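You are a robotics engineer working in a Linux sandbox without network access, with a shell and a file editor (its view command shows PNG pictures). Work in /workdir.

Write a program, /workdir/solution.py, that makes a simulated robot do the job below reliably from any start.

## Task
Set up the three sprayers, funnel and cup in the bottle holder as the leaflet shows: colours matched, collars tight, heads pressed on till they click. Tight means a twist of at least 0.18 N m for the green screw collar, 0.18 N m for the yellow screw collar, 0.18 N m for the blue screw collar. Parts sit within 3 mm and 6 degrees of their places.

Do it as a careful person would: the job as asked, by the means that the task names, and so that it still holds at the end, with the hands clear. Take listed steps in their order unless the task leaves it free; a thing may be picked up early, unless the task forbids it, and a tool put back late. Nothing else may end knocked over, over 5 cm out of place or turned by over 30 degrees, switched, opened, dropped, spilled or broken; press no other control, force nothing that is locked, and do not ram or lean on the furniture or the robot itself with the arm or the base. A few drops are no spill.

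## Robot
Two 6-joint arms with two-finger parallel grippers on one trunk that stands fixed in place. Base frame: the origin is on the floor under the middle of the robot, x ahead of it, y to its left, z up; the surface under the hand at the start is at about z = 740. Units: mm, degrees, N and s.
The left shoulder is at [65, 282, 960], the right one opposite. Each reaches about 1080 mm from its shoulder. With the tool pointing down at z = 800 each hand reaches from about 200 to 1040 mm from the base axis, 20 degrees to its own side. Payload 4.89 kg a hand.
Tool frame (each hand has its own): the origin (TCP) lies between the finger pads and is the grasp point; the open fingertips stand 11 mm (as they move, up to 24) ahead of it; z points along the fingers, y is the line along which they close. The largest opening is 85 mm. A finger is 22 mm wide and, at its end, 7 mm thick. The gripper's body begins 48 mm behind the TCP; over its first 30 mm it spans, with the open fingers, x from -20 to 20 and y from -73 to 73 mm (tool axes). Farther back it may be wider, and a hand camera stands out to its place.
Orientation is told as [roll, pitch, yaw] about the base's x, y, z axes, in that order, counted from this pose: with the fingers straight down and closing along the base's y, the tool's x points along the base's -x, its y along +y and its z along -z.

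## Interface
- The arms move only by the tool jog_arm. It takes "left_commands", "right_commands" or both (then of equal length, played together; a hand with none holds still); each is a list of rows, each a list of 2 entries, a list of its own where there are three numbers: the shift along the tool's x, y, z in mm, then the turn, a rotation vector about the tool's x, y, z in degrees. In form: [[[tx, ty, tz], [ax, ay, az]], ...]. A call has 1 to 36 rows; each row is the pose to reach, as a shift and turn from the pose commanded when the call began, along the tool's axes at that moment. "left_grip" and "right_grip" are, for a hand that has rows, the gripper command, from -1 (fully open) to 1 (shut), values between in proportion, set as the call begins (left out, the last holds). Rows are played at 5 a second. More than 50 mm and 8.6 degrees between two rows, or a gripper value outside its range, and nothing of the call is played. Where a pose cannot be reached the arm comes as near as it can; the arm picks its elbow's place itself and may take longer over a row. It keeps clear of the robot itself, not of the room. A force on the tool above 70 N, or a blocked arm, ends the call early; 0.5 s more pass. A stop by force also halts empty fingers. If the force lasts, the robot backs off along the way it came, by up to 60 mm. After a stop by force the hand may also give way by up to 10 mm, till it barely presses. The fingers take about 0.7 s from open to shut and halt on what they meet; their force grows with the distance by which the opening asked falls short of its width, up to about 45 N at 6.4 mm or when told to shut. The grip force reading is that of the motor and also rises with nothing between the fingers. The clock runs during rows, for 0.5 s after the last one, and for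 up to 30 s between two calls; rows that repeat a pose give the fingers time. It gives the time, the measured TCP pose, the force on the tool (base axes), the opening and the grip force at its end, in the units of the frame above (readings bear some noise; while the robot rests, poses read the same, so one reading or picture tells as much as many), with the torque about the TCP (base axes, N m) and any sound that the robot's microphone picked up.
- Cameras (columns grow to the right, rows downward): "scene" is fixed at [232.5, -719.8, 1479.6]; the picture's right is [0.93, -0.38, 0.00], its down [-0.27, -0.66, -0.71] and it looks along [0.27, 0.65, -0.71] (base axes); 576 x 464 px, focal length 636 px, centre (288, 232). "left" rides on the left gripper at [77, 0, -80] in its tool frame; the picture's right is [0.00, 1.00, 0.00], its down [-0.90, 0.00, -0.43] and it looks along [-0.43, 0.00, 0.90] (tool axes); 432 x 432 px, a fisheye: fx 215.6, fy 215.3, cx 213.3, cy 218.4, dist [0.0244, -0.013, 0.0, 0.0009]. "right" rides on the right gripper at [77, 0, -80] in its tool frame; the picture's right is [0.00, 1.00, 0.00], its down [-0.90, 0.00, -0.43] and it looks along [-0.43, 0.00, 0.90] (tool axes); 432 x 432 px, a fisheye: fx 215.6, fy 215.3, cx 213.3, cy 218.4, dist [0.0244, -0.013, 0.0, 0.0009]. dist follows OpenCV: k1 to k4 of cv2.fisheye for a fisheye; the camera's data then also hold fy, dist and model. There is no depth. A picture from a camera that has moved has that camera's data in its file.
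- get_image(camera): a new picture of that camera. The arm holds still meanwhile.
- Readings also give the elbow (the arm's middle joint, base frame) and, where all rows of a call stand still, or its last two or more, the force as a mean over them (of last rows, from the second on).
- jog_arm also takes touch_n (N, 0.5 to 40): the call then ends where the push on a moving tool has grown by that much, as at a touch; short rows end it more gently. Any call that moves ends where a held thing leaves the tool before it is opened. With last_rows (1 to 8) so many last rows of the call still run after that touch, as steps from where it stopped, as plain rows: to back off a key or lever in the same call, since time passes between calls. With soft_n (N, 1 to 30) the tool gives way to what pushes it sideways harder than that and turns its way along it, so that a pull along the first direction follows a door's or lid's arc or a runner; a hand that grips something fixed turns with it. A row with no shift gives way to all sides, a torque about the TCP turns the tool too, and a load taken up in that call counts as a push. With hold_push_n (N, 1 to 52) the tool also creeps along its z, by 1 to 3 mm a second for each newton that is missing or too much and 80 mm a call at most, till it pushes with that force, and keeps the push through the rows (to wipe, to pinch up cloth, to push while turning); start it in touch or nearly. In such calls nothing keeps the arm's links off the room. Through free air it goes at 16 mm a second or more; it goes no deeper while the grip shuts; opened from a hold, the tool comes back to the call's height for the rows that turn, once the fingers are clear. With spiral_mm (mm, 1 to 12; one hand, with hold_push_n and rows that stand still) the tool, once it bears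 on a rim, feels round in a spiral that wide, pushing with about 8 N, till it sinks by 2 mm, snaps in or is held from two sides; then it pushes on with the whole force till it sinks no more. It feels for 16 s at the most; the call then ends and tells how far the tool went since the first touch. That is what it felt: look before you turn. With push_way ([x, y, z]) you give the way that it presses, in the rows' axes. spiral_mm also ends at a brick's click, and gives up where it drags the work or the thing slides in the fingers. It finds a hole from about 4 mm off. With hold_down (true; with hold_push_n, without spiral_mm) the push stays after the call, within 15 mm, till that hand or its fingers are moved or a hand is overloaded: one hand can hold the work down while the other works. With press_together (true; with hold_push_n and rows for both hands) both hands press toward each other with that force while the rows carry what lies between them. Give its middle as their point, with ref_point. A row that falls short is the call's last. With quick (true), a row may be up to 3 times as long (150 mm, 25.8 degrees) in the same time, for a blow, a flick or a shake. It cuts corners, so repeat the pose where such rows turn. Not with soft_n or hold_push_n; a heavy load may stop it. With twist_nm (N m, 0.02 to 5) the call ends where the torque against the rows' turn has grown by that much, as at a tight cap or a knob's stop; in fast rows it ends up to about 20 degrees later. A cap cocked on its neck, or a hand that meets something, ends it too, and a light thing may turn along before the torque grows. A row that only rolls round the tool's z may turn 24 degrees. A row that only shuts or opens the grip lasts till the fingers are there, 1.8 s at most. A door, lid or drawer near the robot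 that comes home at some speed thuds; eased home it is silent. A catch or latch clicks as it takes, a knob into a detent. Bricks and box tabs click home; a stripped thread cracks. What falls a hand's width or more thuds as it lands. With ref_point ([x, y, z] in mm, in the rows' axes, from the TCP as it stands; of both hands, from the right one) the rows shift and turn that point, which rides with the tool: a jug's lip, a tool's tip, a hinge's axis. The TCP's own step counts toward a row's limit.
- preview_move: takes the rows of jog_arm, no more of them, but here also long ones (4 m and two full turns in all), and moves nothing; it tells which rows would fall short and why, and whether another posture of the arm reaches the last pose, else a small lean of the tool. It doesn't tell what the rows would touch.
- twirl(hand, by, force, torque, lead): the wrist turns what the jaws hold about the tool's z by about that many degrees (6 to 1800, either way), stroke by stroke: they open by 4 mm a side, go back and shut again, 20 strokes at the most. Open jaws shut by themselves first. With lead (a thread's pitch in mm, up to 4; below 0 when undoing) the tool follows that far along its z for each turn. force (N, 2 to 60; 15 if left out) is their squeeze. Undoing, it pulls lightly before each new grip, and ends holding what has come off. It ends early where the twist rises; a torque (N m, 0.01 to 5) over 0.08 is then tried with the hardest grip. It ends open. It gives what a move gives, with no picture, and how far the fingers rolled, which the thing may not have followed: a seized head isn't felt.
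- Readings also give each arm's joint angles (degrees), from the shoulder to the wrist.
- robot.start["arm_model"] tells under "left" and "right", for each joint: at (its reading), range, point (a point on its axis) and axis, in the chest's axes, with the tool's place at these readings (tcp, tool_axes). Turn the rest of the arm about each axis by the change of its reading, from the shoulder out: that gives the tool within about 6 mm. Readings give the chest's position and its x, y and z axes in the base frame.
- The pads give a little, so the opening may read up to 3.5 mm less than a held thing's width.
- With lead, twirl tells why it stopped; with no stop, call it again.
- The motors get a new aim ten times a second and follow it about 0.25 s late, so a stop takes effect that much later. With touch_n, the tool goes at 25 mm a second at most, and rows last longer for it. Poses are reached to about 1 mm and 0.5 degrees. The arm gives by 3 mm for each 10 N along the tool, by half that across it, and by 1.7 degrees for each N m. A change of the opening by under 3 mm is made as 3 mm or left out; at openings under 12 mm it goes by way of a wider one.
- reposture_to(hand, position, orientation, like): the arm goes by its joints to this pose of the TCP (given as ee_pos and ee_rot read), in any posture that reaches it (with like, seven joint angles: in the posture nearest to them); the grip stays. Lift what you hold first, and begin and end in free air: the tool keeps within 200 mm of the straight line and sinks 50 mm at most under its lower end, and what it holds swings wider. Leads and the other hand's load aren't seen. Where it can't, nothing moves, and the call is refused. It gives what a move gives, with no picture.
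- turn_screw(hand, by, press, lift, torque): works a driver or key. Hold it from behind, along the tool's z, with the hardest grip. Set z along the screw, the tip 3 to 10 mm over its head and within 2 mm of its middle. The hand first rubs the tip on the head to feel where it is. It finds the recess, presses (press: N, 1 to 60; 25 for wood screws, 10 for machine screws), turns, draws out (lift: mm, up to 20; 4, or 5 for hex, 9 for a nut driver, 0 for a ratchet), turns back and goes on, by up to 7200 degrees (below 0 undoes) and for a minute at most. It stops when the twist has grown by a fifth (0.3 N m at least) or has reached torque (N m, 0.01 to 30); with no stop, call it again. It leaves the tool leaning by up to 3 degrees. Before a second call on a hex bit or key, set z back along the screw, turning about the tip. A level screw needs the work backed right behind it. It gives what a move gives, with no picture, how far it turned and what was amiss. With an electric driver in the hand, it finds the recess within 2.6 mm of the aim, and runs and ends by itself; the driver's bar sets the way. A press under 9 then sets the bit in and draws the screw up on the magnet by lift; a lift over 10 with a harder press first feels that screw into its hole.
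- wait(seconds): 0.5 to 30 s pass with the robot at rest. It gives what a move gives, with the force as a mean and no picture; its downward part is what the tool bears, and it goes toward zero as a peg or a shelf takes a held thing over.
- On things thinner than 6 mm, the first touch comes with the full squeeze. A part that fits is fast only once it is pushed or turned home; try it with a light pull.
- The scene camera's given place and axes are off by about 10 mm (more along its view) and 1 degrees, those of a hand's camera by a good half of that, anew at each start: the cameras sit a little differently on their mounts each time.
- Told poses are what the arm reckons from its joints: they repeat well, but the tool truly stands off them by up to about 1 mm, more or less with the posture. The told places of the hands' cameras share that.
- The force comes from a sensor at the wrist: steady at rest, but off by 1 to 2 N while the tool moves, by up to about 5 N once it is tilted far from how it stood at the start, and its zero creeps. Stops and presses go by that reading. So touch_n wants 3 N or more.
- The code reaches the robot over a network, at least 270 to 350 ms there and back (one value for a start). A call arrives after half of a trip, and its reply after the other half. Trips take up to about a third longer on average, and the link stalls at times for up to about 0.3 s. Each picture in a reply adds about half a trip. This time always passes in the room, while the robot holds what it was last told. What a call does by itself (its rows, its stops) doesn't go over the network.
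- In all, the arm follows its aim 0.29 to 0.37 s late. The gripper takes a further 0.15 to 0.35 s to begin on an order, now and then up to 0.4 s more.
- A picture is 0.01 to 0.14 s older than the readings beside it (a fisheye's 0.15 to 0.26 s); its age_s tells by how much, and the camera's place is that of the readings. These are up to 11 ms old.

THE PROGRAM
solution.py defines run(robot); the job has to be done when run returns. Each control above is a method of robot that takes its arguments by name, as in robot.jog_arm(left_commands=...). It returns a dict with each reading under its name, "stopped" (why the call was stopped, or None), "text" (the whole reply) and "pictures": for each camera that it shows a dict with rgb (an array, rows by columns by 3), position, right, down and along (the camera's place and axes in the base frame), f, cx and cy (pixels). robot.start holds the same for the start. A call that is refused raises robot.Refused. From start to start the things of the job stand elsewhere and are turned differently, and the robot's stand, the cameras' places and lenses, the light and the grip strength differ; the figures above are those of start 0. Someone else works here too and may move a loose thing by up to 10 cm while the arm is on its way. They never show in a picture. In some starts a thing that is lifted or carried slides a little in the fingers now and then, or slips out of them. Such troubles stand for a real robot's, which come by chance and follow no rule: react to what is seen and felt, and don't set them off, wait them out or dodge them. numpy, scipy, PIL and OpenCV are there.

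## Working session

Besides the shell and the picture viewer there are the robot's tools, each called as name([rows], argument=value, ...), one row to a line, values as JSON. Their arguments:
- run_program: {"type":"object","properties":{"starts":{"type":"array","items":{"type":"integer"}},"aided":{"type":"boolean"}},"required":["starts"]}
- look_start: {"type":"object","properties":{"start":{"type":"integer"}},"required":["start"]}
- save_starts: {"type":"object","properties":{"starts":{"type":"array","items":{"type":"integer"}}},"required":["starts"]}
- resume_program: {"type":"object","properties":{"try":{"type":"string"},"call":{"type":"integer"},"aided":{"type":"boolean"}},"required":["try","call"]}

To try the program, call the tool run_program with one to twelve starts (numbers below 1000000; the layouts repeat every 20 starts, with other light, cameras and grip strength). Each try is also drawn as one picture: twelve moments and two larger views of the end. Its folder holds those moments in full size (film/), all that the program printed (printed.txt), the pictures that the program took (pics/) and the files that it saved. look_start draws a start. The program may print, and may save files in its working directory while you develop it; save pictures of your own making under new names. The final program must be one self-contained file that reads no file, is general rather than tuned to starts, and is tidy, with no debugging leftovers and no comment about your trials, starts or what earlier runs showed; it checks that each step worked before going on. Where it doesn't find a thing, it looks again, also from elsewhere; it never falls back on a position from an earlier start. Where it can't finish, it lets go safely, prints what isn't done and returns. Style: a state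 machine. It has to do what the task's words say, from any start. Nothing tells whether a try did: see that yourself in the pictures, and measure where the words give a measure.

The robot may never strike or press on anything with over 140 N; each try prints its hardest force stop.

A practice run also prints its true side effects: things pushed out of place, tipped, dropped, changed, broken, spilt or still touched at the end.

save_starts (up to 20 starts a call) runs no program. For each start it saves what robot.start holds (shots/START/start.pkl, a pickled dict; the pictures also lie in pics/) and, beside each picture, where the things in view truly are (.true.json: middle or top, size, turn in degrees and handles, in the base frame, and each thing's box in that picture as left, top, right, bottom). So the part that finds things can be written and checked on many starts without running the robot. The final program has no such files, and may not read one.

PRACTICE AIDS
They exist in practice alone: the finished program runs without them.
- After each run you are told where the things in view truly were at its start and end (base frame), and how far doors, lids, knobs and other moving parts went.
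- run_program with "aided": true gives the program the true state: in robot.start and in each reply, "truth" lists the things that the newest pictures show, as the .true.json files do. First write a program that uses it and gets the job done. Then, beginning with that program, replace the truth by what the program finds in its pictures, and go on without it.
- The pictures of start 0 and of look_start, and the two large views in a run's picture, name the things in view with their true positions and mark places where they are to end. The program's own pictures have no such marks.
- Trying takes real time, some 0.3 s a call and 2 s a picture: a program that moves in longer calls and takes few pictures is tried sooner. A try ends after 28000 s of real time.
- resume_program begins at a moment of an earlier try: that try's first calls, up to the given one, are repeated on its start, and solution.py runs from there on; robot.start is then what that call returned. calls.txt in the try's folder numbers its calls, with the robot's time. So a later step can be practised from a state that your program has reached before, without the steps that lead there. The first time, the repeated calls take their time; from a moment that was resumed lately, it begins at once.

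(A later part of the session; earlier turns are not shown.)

```bash
cd /workdir && cat dev/src/35_search.py dev/src/40_world.py dev/src/50_arms.py
```

```text
WORK_LOW, WORK_HIGH = np.array([220.0, -620.0]), np.array([1080.0, 620.0])


class ColourVolume:
    """How much each cell over a piece of the table has each colour, on average over the views."""

    CELL = 3.0
    LEVELS = (3, 8, 15, 22, 31, 40, 48, 56, 68, 80, 98, 118)

    def __init__(self, views, low, high):
        self.xs, self.ys = (np.arange(a, b, self.CELL) for a, b in zip(low, high))
        total = np.zeros((len(self.LEVELS), len(self.xs), len(self.ys), DARK + 2), np.float32)
        cells = table_grid(self.xs, self.ys)
        for view in views:
            shares = view.shares()
            for layer, level in zip(total, self.LEVELS):
                layer += view.sample(shares, view.project(cells + level * Z))
        self.shares = np.ascontiguousarray(np.moveaxis(total[..., :-1] / (total[..., -1:] + 0.2), -1, 0))

    def match(self, shape, rest):
        """For each cell, how well the shape, resting there, is filled and not surrounded by its colours."""
        middle = apply(rest, shape.centre)
        steps = self.CELL * np.arange(-(shape.radius // self.CELL) - 4, shape.radius // self.CELL + 5)
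        cells = np.stack(np.meshgrid(middle[0] + steps, middle[1] + steps, self.LEVELS, indexing="ij"), -1)
        local = apply(invert(rest), cells.reshape(-1, 3))
        near = np.all((local > shape.points.min(axis=0) - 12) & (local < shape.points.max(axis=0) + 12), axis=1)
        scores = []
        for colour in set(shape.colours) & set(HUES) or set(shape.colours):
            gaps = np.full(len(local), np.inf)
            gaps[near] = shape.gap(local[near], shape.colours == colour)
            inside, around = gaps < 0.5, (gaps > 3) & (gaps < 10)
            kernel = (inside / inside.sum() - around / around.sum()).reshape(cells.shape[:3]).astype(np.float32)
            scores.append(sum(cv2.filter2D(layer, -1, kernel[..., k], borderType=cv2.BORDER_CONSTANT)
                              for k, layer in enumerate(self.shares[colour]) if kernel[..., k].any()))
        return np.min(scores, axis=0)

    def candidates(self, shape, rests, count):
        """The poses, each at a place of its own, in which the shape suits the colours best."""
        scores = np.stack([self.match(shape, rest) for rest in rests])
        best = scores.max(axis=0)
        peaks = np.argwhere((best == ndimage.maximum_filter(best, 7)) & (best > max(0.3 * best.max(), 0.02)))
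        poses = []
        for i, j in sorted(peaks, key=lambda peak: -best[tuple(peak)])[:count]:
            rest = rests[scores[:, i, j].argmax()]
            middle = apply(rest, shape.centre)
            poses.append(shifted(rest, (self.xs[i] - middle[0], self.ys[j] - middle[1], TABLE)))
        return poses


class BareTable:
    """Where the views show the plain table; whatever hides it from all of them may be in the way."""

    CELL = 4.0

    def __init__(self, views):
        self.cells = table_grid(np.arange(WORK_LOW[0], WORK_HIGH[0], self.CELL), np.arange(-700, 700, self.CELL))
        self.views, self.bare = views, [view.bare() for view in views]
        self.seen = sum(view.sample(view.clear(), view.project(self.cells)) for view in views)
        self.votes = self.count(0)

    def count(self, height):
        return sum(view.sample(bare, view.project(self.cells + height * Z)) for view, bare in zip(self.views, self.bare))

    def leaflets(self, holder):
        """The poses of the leaflet behind the holder and of its neighbours: the bare table ends at their feet."""
        share = self.votes / (self.seen + 0.5)
        edge = np.roll(share, 3, axis=0) * (self.votes < 1.5) - 0.1 * (self.seen > 2)
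        along = np.arange(-210, 211, self.CELL)[:, None] * Y

        def score(pose):
            at = (apply(pose, along) - self.cells[0, 0])[:, :2] / self.CELL
            return ndimage.map_coordinates(edge, at.T, order=1).sum()

        poses = []
        for sideways in (np.arange(-40, 41, 8), np.arange(430, 720, 12), -np.arange(430, 720, 12)):
            tried = [holder @ frame((x, y, 0), turn(yaw * Z))
                     for x in np.arange(100, 260, 4) for y in sideways for yaw in np.arange(-6, 7, 1.5)]
            best = max(tried, key=score)
            if score(best) > 8:
                poses.append(best)
        return poses


class Clutter:
    """The room that things of other jobs may take up, as distances on a grid."""

    LAYER, TOP = 8.0, 280.0

    def __init__(self, table, known):
        self.origin = table.cells[0, 0]
        self.step = np.array([table.CELL, table.CELL, self.LAYER])
        hidden = (table.votes < 1.5) & (table.seen > 2.5)
        for thing in known:
            footprint = cv2.convexHull(self.index(apply(thing.pose, thing.shape.points))[:, 1::-1].astype(np.int32))
            covered = cv2.fillConvexPoly(np.zeros(hidden.shape, np.uint8), footprint, 1)
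            hidden &= ndimage.distance_transform_edt(covered == 0) * table.CELL > 22
        layers = [ndimage.binary_opening(hidden, np.ones((7, 7)))]
        for height in np.arange(self.LAYER, self.TOP, self.LAYER):
            layers.append(layers[-1] & (table.count(height) < 1.5))
        taken = np.dstack(layers)
        self.distances = (ndimage.distance_transform_edt(~taken, self.step)
                          - ndimage.distance_transform_edt(taken, self.step)).astype(np.float32)

    def index(self, points):
        return (points - self.origin) / self.step

    def gap(self, points, limit):
        return min(ndimage.map_coordinates(self.distances, self.index(points).T, order=1, cval=limit).min(), limit)


# ---------------------------------------------------------------- what is known of the table

FOUND = 0.45


@dataclass(eq=False)
class Part(Thing):
    kind: Kind = None
    colour: int = None
    done: bool = False
    tries: int = 0

    @property
    def spot(self):
        """Its place in the holder, from above."""
        return {FUNNELS: FUNNEL_HOLE, CUPS: CUP_HOLE}.get(self.kind) or POCKETS[self.colour]


def make_parts():
    """All parts, the large ones first: that is the order in which they are told apart."""
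    def coloured(kind, shape_of):
        return [Part(f"{name} {kind.name}", shape_of(colour), sides=kind.sides, kind=kind, colour=colour)
                for colour, name in COLOUR_NAMES.items()]

    return (coloured(BOTTLES, bottle_shape) + coloured(HEADS, head_shape)
            + [Part("funnel", FUNNEL, kind=FUNNELS), Part("cup", CUP, kind=CUPS)]
            + coloured(COLLARS, collar_shape) + coloured(RINGS, ring_shape) + coloured(TUBES, lambda colour: TUBE))


def spins(sides, height=0.0, step=15.0):
    """The upright poses, at this height, in which a thing with so many like sides looks different."""
    return [frame(height * Z, turn(yaw * Z)) for yaw in (np.arange(0, 360 / sides, step) if sides else [0])]


def nearest_views(views, point, count):
    return sorted((view for view in views if view.shows(point)), key=lambda view: np.linalg.norm(view.eye - point))[:count]


class World:
    def __init__(self):
        self.holder = Thing("holder", HOLDER, sides=1)
        self.rack = Thing("tube rack", RACK, sides=2)
        self.stands = [self.rack, Thing("head stand", STAND, sides=2), Thing("funnel block", BLOCK, sides=4)]
        self.parts = make_parts()
        self.leaflets, self.clutter = [], None

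    def things(self, *left_out):
        return [thing for thing in [self.holder] + self.stands + self.parts + self.leaflets
                if thing.pose is not None and thing not in left_out]

    def part(self, kind, colour):
        return next(part for part in self.parts if part.kind is kind and part.colour == colour)

    def seat(self, part, height=None):
        """The part's pose in the holder."""
        height = part.kind.seat if height is None else height
        return self.holder.pose @ frame((*part.spot, height), turn(NOZZLE_HEADING * Z))

    def support(self, point):
        """The height over the table of what would bear a thing that stands at this point."""
        local = apply(invert(self.holder.pose), point)[:2]
        if min(np.linalg.norm(local - spot) for spot in [*POCKETS.values(), CUP_HOLE, FUNNEL_HOLE]) < 14:
            return POCKET_FLOOR
        tops = [thing.shape.points[:, 2].max() for thing in [self.holder] + self.stands[1:] if thing.pose is not None
                and thing.gap(np.array([[*point[:2], TABLE + 5]]), 1) < 0]
        return max(tops, default=0.0)

    def guesses(self, thing, volume):
        """Poses worth a closer look."""
        if thing in self.stands:
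            return volume.candidates(thing.shape, spins(thing.sides, step=7.5), 3)
        if thing.kind is TUBES:
            return [self.rack.pose @ frame(slot) for slot in RACK_SLOTS if self.rack.pose is not None]
        if thing.kind is HEADS:
            poses = volume.candidates(thing.shape, spins(1, PEG_HEIGHT), 3)
            return poses + [turned(pose, 180 * Z, apply(pose, 7 * X)) for pose in poses]
        sign = CUP.only_marks([DARK]) if thing.kind is CUPS else thing.shape
        poses = volume.candidates(sign, spins(thing.sides) + spins(thing.sides, HOLDER_TOP), 6)
        return [frame((*pose[:2, 3], TABLE + self.support(pose[:3, 3]))) @ spin
                for pose in poses for spin in spins(thing.sides, step=30)]

    def measure(self, thing, guess, views, loose):
        """The thing's pose near a guess, and how well it agrees with the views; loose is how far off the guess may be."""
        views = nearest_views(views, apply(guess, thing.shape.centre), 4)
        if not views:
            return guess, 0.0
        spread = (loose, loose, 0.05 if len(views) < 3 else 0.3, 0.02, 0.02, 2 * loose if thing.sides else 0.01)
        reach = np.clip(1.2 * loose * views[0].focal[0] / np.linalg.norm(views[0].eye - guess[:3, 3]), 2, 10).round()
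        others = [other for other in self.things(thing) if not other.missing]
        pose, found = fit_pose(thing.shape, guess, views, spread, (reach, reach // 2 + 1, 2, 2), others)
        return pose, agreement(found)

    def search(self, thing, views, volume):
        """Looks for a missing thing among those that are not accounted for."""
        taken = [other for other in self.things(thing, self.holder, self.rack) if not other.missing]
        guesses = [guess for guess in self.guesses(thing, volume)
                   if all(other.gap(apply(guess, [thing.shape.centre]), 5) > 2 for other in taken)]
        pose, score = max((self.measure(thing, guess, views, 7) for guess in guesses), key=lambda fit: fit[1],
                          default=(None, 0.0))
        if score > FOUND:
            thing.pose, thing.missing = self.measure(thing, pose, views, 3)[0], False
        return score

    def take_stock(self, views, low=WORK_LOW, high=WORK_HIGH):
        """Searches this piece of the table for whatever is missing."""
        volume = ColourVolume(views, np.maximum(low, WORK_LOW), np.minimum(high, WORK_HIGH))
        for thing in self.stands + self.parts:
            if thing.missing:
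                self.search(thing, views, volume)

    def map_clutter(self, views):
        table = BareTable(views)
        self.leaflets = [Thing("leaflet", LEAFLET, pose, missing=False) for pose in table.leaflets(self.holder.pose)]
        self.clutter = Clutter(table, self.things())

    def crowding(self, points, room, *left_out):
        """0 if the points keep this much room from everything, more if not, and inf if they hit a known thing."""
        gaps = np.array([thing.gap(points, room) for thing in self.things(*left_out)])
        if min(gaps.min(), points[:, 2].min() - TABLE) < 0.5:
            return np.inf
        if self.clutter is not None:
            gaps = np.append(gaps, self.clutter.gap(points, room))
        return float(np.sum((1 - gaps / room) ** 2))


# ---------------------------------------------------------------- arms

DOWN = np.diag([-1.0, 1.0, -1.0])
WIDEST = 85.3


def tool_pose(position, yaw):
    """The pose of a tool that points straight down."""
    return frame(position, turn(yaw * Z) @ DOWN)


def tool_yaw(pose):
    return heading(pose[:3, 1]) - 90


class Arm:
    """One arm with its gripper and camera; keeps track of the pose that was last commanded."""

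    def __init__(self, robot, side):
        self.robot, self.side, self.camera = robot, side, Camera()
        self.reply = robot.start
        self.aim = self.pose

    def read(self, name):
        return np.array(self.reply[f"{self.side}_{name}"], float)

    @property
    def pose(self):
        rotation = Rotation.from_euler("xyz", self.read("ee_rot"), degrees=True).as_matrix()
        return frame(self.read("ee_pos"), rotation @ DOWN)

    @property
    def opening(self):
        return float(self.read("opening"))

    def jog(self, poses, opening=None, **options):
        """Plays one call of rows; True if nothing stopped it."""
        moves = [invert(self.aim) @ pose for pose in poses]
        options[f"{self.side}_commands"] = [[move[:3, 3].tolist(), turn_vector(move[:3, :3]).tolist()] for move in moves]
        if opening is not None:
            options[f"{self.side}_grip"] = float(np.clip(1 - 2 * opening / WIDEST, -1, 1))
        self.reply = self.robot.jog_arm(**options)
        miss = invert(poses[-1]) @ self.pose
        on_aim = np.linalg.norm(miss[:3, 3]) < 1.5 and np.linalg.norm(turn_vector(miss[:3, :3])) < 1.0
        self.aim = poses[-1] if on_aim and not self.reply["stopped"] else self.pose
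        return not self.reply["stopped"]

    def go(self, *goals, step=40.0, opening=None, **options):
        """Moves through the goals in straight lines; True if nothing stopped it."""
        poses = []
        for start, goal in zip((self.aim,) + goals, goals):
            move = invert(start) @ goal
            count = int(max(np.linalg.norm(move[:3, 3]) / step, np.linalg.norm(turn_vector(move[:3, :3])) / 7.5)) + 1
            poses += [blend(start, goal, k / count) for k in range(1, count + 1)]
        return all(self.jog(poses[k:k + 23], opening, **options) for k in range(0, len(poses), 23))

    def grip(self, opening):
        self.jog([self.aim] * 2, opening)

    def look(self):
        picture = self.robot.get_image(camera=self.side)["pictures"][self.side]
        return View(picture, self.camera, self.opening)
```

```bash
cd /workdir && cat dev/dbg.py dev/p0.py dev/p2.py; cat dev/t9.py dev/t4.py; cat runs/006_start30/solution.py 2>/dev/null | tail -60; ls runs/006_start30 runs/010_start0
```

```text
import pickle
np.set_printoptions(precision=2,suppress=True,linewidth=200)
def P(x,y,z=740,yaw=0): return frame((x,y,z),turn((0,0,yaw)))
def ps(T): return np.round(T[:3,3],2),np.round(turn_vector(T[:3,:3]),2)
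def show(a,tag='',text=False):
    r=a.reply; h=a.side
    print(tag,'t',r['time'],r[h+'_ee_pos'],r[h+'_ee_rot'],'F',r[h+'_contact_force'],'T',r[h+'_torque'],'op',r[h+'_opening'],r[h+'_gripper_force'],'stop',r['stopped'])
    if text: print('   TEXT',[l for l in r['text'].split('\n') if not l.startswith(('left','right','chest','time','truth'))])
def snap(a,name):
    r=a.robot.get_image(camera=a.side); p=r['pictures'][a.side]
    pickle.dump({'pictures':{a.side:p},'opening':a.opening,'truth':r.get('truth')},open(name+'.pkl','wb')); cv2.imwrite(name+'.png',p['rgb'][...,::-1])
    return View(p,a.camera,a.opening)
CAMS0={'left': ([[0.999942, 0.008064, 0.007193, -3.960482], [-0.008115, 0.999942, 0.007089, -0.800903], [-0.007135, -0.007147, 0.999949, 0.106122], [0.0, 0.0, 0.0, 1.0]], [0.0171, -0.1684]), 'right': ([[0.999983, 0.004817, -0.003212, 4.763189], [-0.004774, 0.9999, 0.013287, -3.000921], [0.003276, -0.013271, 0.999907, 0.255635], [0.0, 0.0, 0.0, 1.0]], [0.0433, -0.1642])}
def arms0(robot):
    A=[Arm(robot,'left'),Arm(robot,'right')]
    for a in A: a.camera=Camera(np.array(CAMS0[a.side][0]),np.array(CAMS0[a.side][1]),2.)
    return A
FLAT=(20,20,.05,.01,.01,.01)
def pick(a,name,shape,guess,gz,width,yaw=0,spread=FLAT,lift=900,squeeze=None,offx=0):
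    c=guess[:3,3]; top=c[2]+shape.points[:,2].max()
    a.go(tool_pose([*a.aim[:2,3],max(a.aim[2,3],lift)],tool_yaw(a.aim)),tool_pose([c[0],c[1],max(a.aim[2,3],lift)],yaw),tool_pose([c[0],c[1],top+55],yaw),opening=85)
    v=snap(a,name+'_a'); T,E=fit_pose(shape,guess,[v],spread,(6,4,2,2,2)); print(name,'seen',*ps(T),E[0].hits().mean())
    c=T[:3,3]
    if spread[5]>1: yaw+=wrap(heading(T[:3,0])-yaw,90)
    a.go(tool_pose([c[0],c[1],top+35],yaw),opening=width+16)
    a.go(tool_pose([c[0],c[1],c[2]+gz],yaw),step=15); show(a,name+' down')
    v=snap(a,name+'_b'); T2,E=fit_pose(shape,T,[v],spread,(4,2,2,2)); print(name,'seen2',*ps(T2),E[0].hits().mean())
    a.grip(0 if squeeze is None else width-squeeze); show(a,name+' grip',True)
    held=invert(a.pose)@T
    a.go(tool_pose([c[0],c[1],lift],yaw),step=30); show(a,name+' up')
    v=snap(a,name+'_c'); T3,E=fit_pose(shape,v.tool@held,[v],(3,3,1,2,2,.1),(4,2,2,2)); print(name,'held',*ps(held),'->',*ps(invert(v.tool)@T3),E[0].hits().mean())
    return held
def put(a,name,held,target,above,yaw,over=2,**kw):
    R=tool_pose([0,0,0],yaw); g=tool_pose(target[:3,3]-R[:3,:3]@held[:3,3],yaw)
    a.go(tool_pose([g[0,3],g[1,3],a.aim[2,3]],yaw),shifted(g,[0,0,above+12])); show(a,name+' hover'); snap(a,name+'_d')
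    a.go(shifted(g,[0,0,-over]),step=5,touch_n=6); show(a,name+' in goal %s'%g[:3,3],True); snap(a,name+'_e')
    return g
def tr(a,key):
    r=a.robot.get_image(camera=a.side); print([(t['name'],t['centre'],t['yaw'],t['tilt'],t['foot_top_z']) for t in r['truth'] if key in t['name']])
def run(robot):
    L,R=arms0(robot)
    H=P(649.87,.85,740,.36); B=H@P(30,90,6)
    a=L
    a.go(tool_pose([*L.aim[:2,3],890],0)); a.grip(0); show(a,'grip')
    for k in range(6):
        a.jog([a.aim@frame((0,0,0),turn((0,0,2.)))]*4); show(a,'turn %d'%k,True)
    tr(a,'green screw')
    a.grip(50); a.go(shifted(a.aim,[0,0,100]),tool_pose([500,350,1075],0))
    a=R; sh=head_shape(GREEN); g=P(703,-247,778.5,-89)
    a.go(tool_pose([703,-247,1000],-90),tool_pose([703,-247,890],-90),opening=85)
    v=snap(a,'head_a'); T,E=fit_pose(sh,g,[v],(5,5,.3,2,2,5),(6,4,2,2,2)); print('head',*ps(T),E[0].hits().mean())
    a.go(tool_pose([703,-247,1000],-90),tool_pose([703,-247,1000],0),tool_pose([703,-247,890],0))
    v2=snap(a,'head_a2'); T,E=fit_pose(sh,g,[v,v2],(5,5,.3,2,2,5),(6,4,2,2,2)); print('head',*ps(T),E[0].hits().mean(),E[1].hits().mean())
    yaw=heading(T[:3,0]); c=apply(T,[0,0,49])
    a.go(tool_pose([*c[:2],890],yaw),opening=38); a.go(tool_pose(c,yaw),step=15); show(a,'down'); snap(a,'head_b')
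    a.grip(0); show(a,'grip'); held=invert(a.pose)@T; snap(a,'head_b2')
    a.go(shifted(a.aim,[0,0,40]),step=10); show(a,'up',True); a.go(tool_pose([*c[:2],1000],yaw))
    v=snap(a,'head_c'); T3,E=fit_pose(sh,v.tool@held,[v],(3,3,1,2,2,2),(4,2,2,2)); print('held',*ps(invert(frame((0,0,0),DOWN))@invert(frame((0,0,0),DOWN.T@DOWN))@held),'->',*ps(invert(frame((0,0,0),DOWN))@invert(v.tool)@T3),E[0].hits().mean())
    goal=tool_pose(apply(B,[0,0,135+49]),-90)
    a.go(shifted(goal,[0,0,70]),shifted(goal,[0,0,18])); show(a,'hover'); snap(a,'head_d')
    a.go(shifted(goal,[0,0,-3]),step=3,touch_n=4); show(a,'touch',True); snap(a,'head_e'); tr(a,'green sp')
    for k in range(14):
        aim=shifted(a.aim,[0,0,-1]); a.jog([aim]*3); a.aim=aim; show(a,'press',True)
        if a.read('contact_force')[2]>32 or 'click' in a.reply['text']: break
    tr(a,'green sp')
    a.grip(40); a.go(shifted(a.pose,[0,0,60]),step=20); snap(a,'head_f'); tr(a,'green sp')
import sys,time; sys.path.insert(0,'/workdir/dev')
from t4 import *
def tname(p): return {'funnel':'small red funnel','cup':'dosing cup'}.get(p.name,'dip tube' if p.kind is TUBES else p.name)
def topmap(W,V):
    xs=np.arange(1100,220,-3.); ys=np.arange(650,-650,-3.); cells=table_grid(xs,ys); C=[v.clear() for v in V]
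    c=sum(v.sample(b,v.project(cells)) for v,b in zip(V,C)); col=sum(v.sample(v.image*b[...,None],v.project(cells)) for v,b in zip(V,C))/(c[...,None]+1e-3)
    im=np.clip(col[...,::-1]*1.3,0,255).astype(np.uint8).copy()
    h=(W.clutter.distances<0).sum(2)*8.; ix=W.clutter.index(cells); hh=ndimage.map_coordinates(h,[ix[...,0],ix[...,1]],order=0)
    im[hh>0]=cv2.applyColorMap(np.clip(hh,0,255).astype(np.uint8),cv2.COLORMAP_JET)[hh>0]
    for t in W.things():
        p=apply(t.pose,t.shape.points); q=np.stack([(650-p[:,1])/3,(1100-p[:,0])/3],1); cv2.polylines(im,[cv2.convexHull(q.round().astype(np.int32))],True,(255,0,255),1)
    return im
if __name__=='__main__':
  for s in map(int,sys.argv[1:]):
    t=time.time(); cams,SV,CV,H=load(s,True); V=SV+CV; TR=data.truth(s)
    W=World(); W.holder.pose=H; W.holder.missing=False
    vol=ColourVolume(V,WORK_LOW,WORK_HIGH); out=[]
    for th in W.stands+W.parts:
        q=W.search(th,V,vol); e=0
        if isinstance(th,Part) and tname(th) in TR and th.pose is not None:
            c=apply(th.pose,[11.2 if th.kind is HEADS else 0,0,0]); e=min(np.linalg.norm(c[:2]-t['centre'][:2]) for t in TR[tname(th)])
        out.append(f"{q*100:.0f}"+(f"({th.name} ERR{e:.1f})" if e>2 else '')+(f"({th.name} MISSING)" if th.missing else ''))
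    t1=time.time(); W.map_clutter(V)
    pickle.dump(W,open(f'dev/cache/world{s}.pkl','wb')); cv2.imwrite(f'v/map{s}.png',topmap(W,V))
    print(s,round(t1-t),round(time.time()-t1),'s',' '.join(out),[tuple((invert(H)@l.pose)[:2,3].round().tolist()) for l in W.leaflets],flush=True)
import sys,time; sys.path.insert(0,'/workdir/dev')
from geo import *
import data
def yaws(period,step,z=0): return [frame((0,0,z),turn(a*Z)) for a in np.arange(0,period,step)]
def load(s,cal=False):
    cams={'left':Camera(),'right':Camera()}
    SV=[View(p,cams[h],85) for h,p in data.pics(s,'sv')]; CV=[View(p,cams[h],85) for h,p in data.pics(s,'cal')]
    if cal:
        H,d=pickle.load(open(f'/workdir/dev/cache/cal{s}.pkl','rb'))
        for k,c in cams.items(): c.correction,c.table_tint=d[k]; c.margin=2.
        return cams,SV,CV,H
    for c in cams.values(): learn_table_tint(c,SV)
    return cams,SV,CV
def near(V,p,n=5): return sorted([v for v in V if v.shows(p)],key=lambda v:np.linalg.norm(v.eye-p))[:n]
if __name__=='__main__':
  for s in map(int,sys.argv[1:]):
    t=time.time(); cams,SV,CV=load(s); vol=ColourVolume(SV,(450,-300),(900,300)); t1=time.time()
    H=vol.candidates(HOLDER.only_marks(HUES),yaws(360,10),1)[0]
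    H,q=fit_cameras(CV+near(SV,H[:3,3],4),H)
    pickle.dump((H,{k:(c.correction,c.table_tint) for k,c in cams.items()}),open(f'dev/cache/cal{s}.pkl','wb'))
    per=np.array([fit_pose(HOLDER,H,[v],(5,5,.01,.001,.001,.001),(2,2))[0][:2,3]-H[:2,3] for v in CV])
    print(s,*ps(H),round(q,2),[ps(c.correction) for c in cams.values()],np.abs(per).max().round(2),round(time.time()-t1,1))
import numpy as np, cv2, pickle, time
from scipy.spatial.transform import Rotation as Rot
R0=np.diag([-1.,1.,-1.])
def rpy(r,p,y): return Rot.from_euler('xyz',[r,p,y],degrees=True).as_matrix()@R0
class Bot:
    def __init__(s,robot):
        s.r=robot; s.last=robot.start; s.n=0
        s.cmd={h:(np.array(s.last[h+'_ee_pos'],float),rpy(*s.last[h+'_ee_rot'])) for h in('left','right')}
    def pose(s,h): return np.array(s.last[h+'_ee_pos'],float),rpy(*s.last[h+'_ee_rot'])
    def show(s,h,tag=''):
        l=s.last
        print(tag,'t',l['time'],h,l[h+'_ee_pos'],l[h+'_ee_rot'],'F',l[h+'_contact_force'],'T',l[h+'_torque'],'op',l[h+'_opening'],l[h+'_gripper_force'],'stop',l['stopped'],list(l.get('pictures',{})))
    def move(s,h,p,R=None,grip=None,step=40,ang=8,hold=0,**kw):
        p0,Ra=s.pose(h)
        p=np.array(p,float); R=Ra if R is None else R
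        d=Ra.T@(p-p0); rv=Rot.from_matrix(Ra.T@R).as_rotvec(degrees=True)
        n=int(max(1,np.ceil(np.linalg.norm(d)/step),np.ceil(np.linalg.norm(rv)/ang)))
        if n+hold>36:
            f=30/n
            s.move(h,p0+(p-p0)*f,Ra@Rot.from_rotvec(rv*f,degrees=True).as_matrix(),grip,step,ang,0,**kw)
            return s.move(h,p,R,None,step,ang,hold,**kw)
        rows=[[list(d*k/n),list(rv*k/n)] for k in range(1,n+1)]
        rows+=[rows[-1]]*hold
        a={h+'_commands':rows}
        if grip is not None: a[h+'_grip']=grip
        s.last=s.r.jog_arm(**a,**kw)
        return s.last
    def pic(s,c,name):
        r=s.r.get_image(camera=c)
        p=r['pictures'][c]
        pickle.dump({k:v for k,v in r.items()},open(name+'.pkl','wb'))
        cv2.imwrite(name+'.png',p['rgb'][...,::-1])
        return r
def both(b,pl,Rl,pr,Rr):
    a={}; D={}
    for h,p,R in (('left',pl,Rl),('right',pr,Rr)):
        p0,Ra=b.pose(h); D[h]=(Ra.T@(np.array(p,float)-p0),Rot.from_matrix(Ra.T@R).as_rotvec(degrees=True))
    n=int(max(max(1,np.ceil(np.linalg.norm(d)/45),np.ceil(np.linalg.norm(rv)/8)) for d,rv in D.values()))
    for h,(d,rv) in D.items():
        rows=[[list(d*k/n),list(rv*k/n)] for k in range(1,n+1)]; a[h+'_commands']=rows+[rows[-1]]
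    b.last=b.r.jog_arm(**a)
def run(robot):
    b=Bot(robot); R=rpy(0,0,0); k=0
    pickle.dump(robot.start,open('start.pkl','wb'))
    for x,y in [(480,330),(650,330),(810,330),(810,110),(650,110),(480,110)]:
        both(b,[x,y,1035],R,[x,y-440,1035],R)
        for h in ('left','right'): b.pic(h,'sv_%s%d'%(h,k))
        k+=1
    for h,other,park in (('right','left',[450,450,1100]),('left','right',[450,-450,1100])):
        b.move(other,park,rpy(0,0,0)); k=0
        for (r,p,y,d) in [(0,0,-85,250),(0,0,0,230),(0,0,85,250),(0,-20,0,270),(0,15,0,250)]:
            R=rpy(r,p,y); along=R@np.array([-0.3,0,0.954])
            c=np.array([670,-10,780])-along*(d+30)
            b.move(h,c-R@np.array([77,0,-80]),R,hold=1); b.pic(h,'cal_%s%d'%(h,k)); k+=1
        b.move(h,[600,0,1050],rpy(0,0,0))
runs/006_start30:
cal_left0.pkl
cal_left0.png
cal_left1.pkl
cal_left1.png
cal_left2.pkl
cal_left2.png
cal_left3.pkl
cal_left3.png
cal_left4.pkl
cal_left4.png
cal_right0.pkl
cal_right0.png
cal_right1.pkl
cal_right1.png
cal_right2.pkl
cal_right2.png
cal_right3.pkl
cal_right3.png
cal_right4.pkl
cal_right4.png
calls.txt
film
film.png
pics
printed.txt
solution.py
start.pkl
sv_left0.pkl
sv_left0.png
sv_left1.pkl
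sv_left1.png
sv_left2.pkl
sv_left2.png
sv_left3.pkl
sv_left3.png
sv_left4.pkl
sv_left4.png
sv_left5.pkl
sv_left5.png
sv_right0.pkl
sv_right0.png
sv_right1.pkl
sv_right1.png
sv_right2.pkl
sv_right2.png
sv_right3.pkl
sv_right3.png
sv_right4.pkl
sv_right4.png
sv_right5.pkl
sv_right5.png

runs/010_start0:
calls.txt
film
film.png
head_a.pkl
head_a.png
head_a2.pkl
head_a2.png
head_b.pkl
head_b.png
head_b2.pkl
head_b2.png
head_c.pkl
head_c.png
head_d.pkl
head_d.png
head_e.pkl
head_e.png
head_f.pkl
head_f.png
pics
printed.txt
solution.py
```

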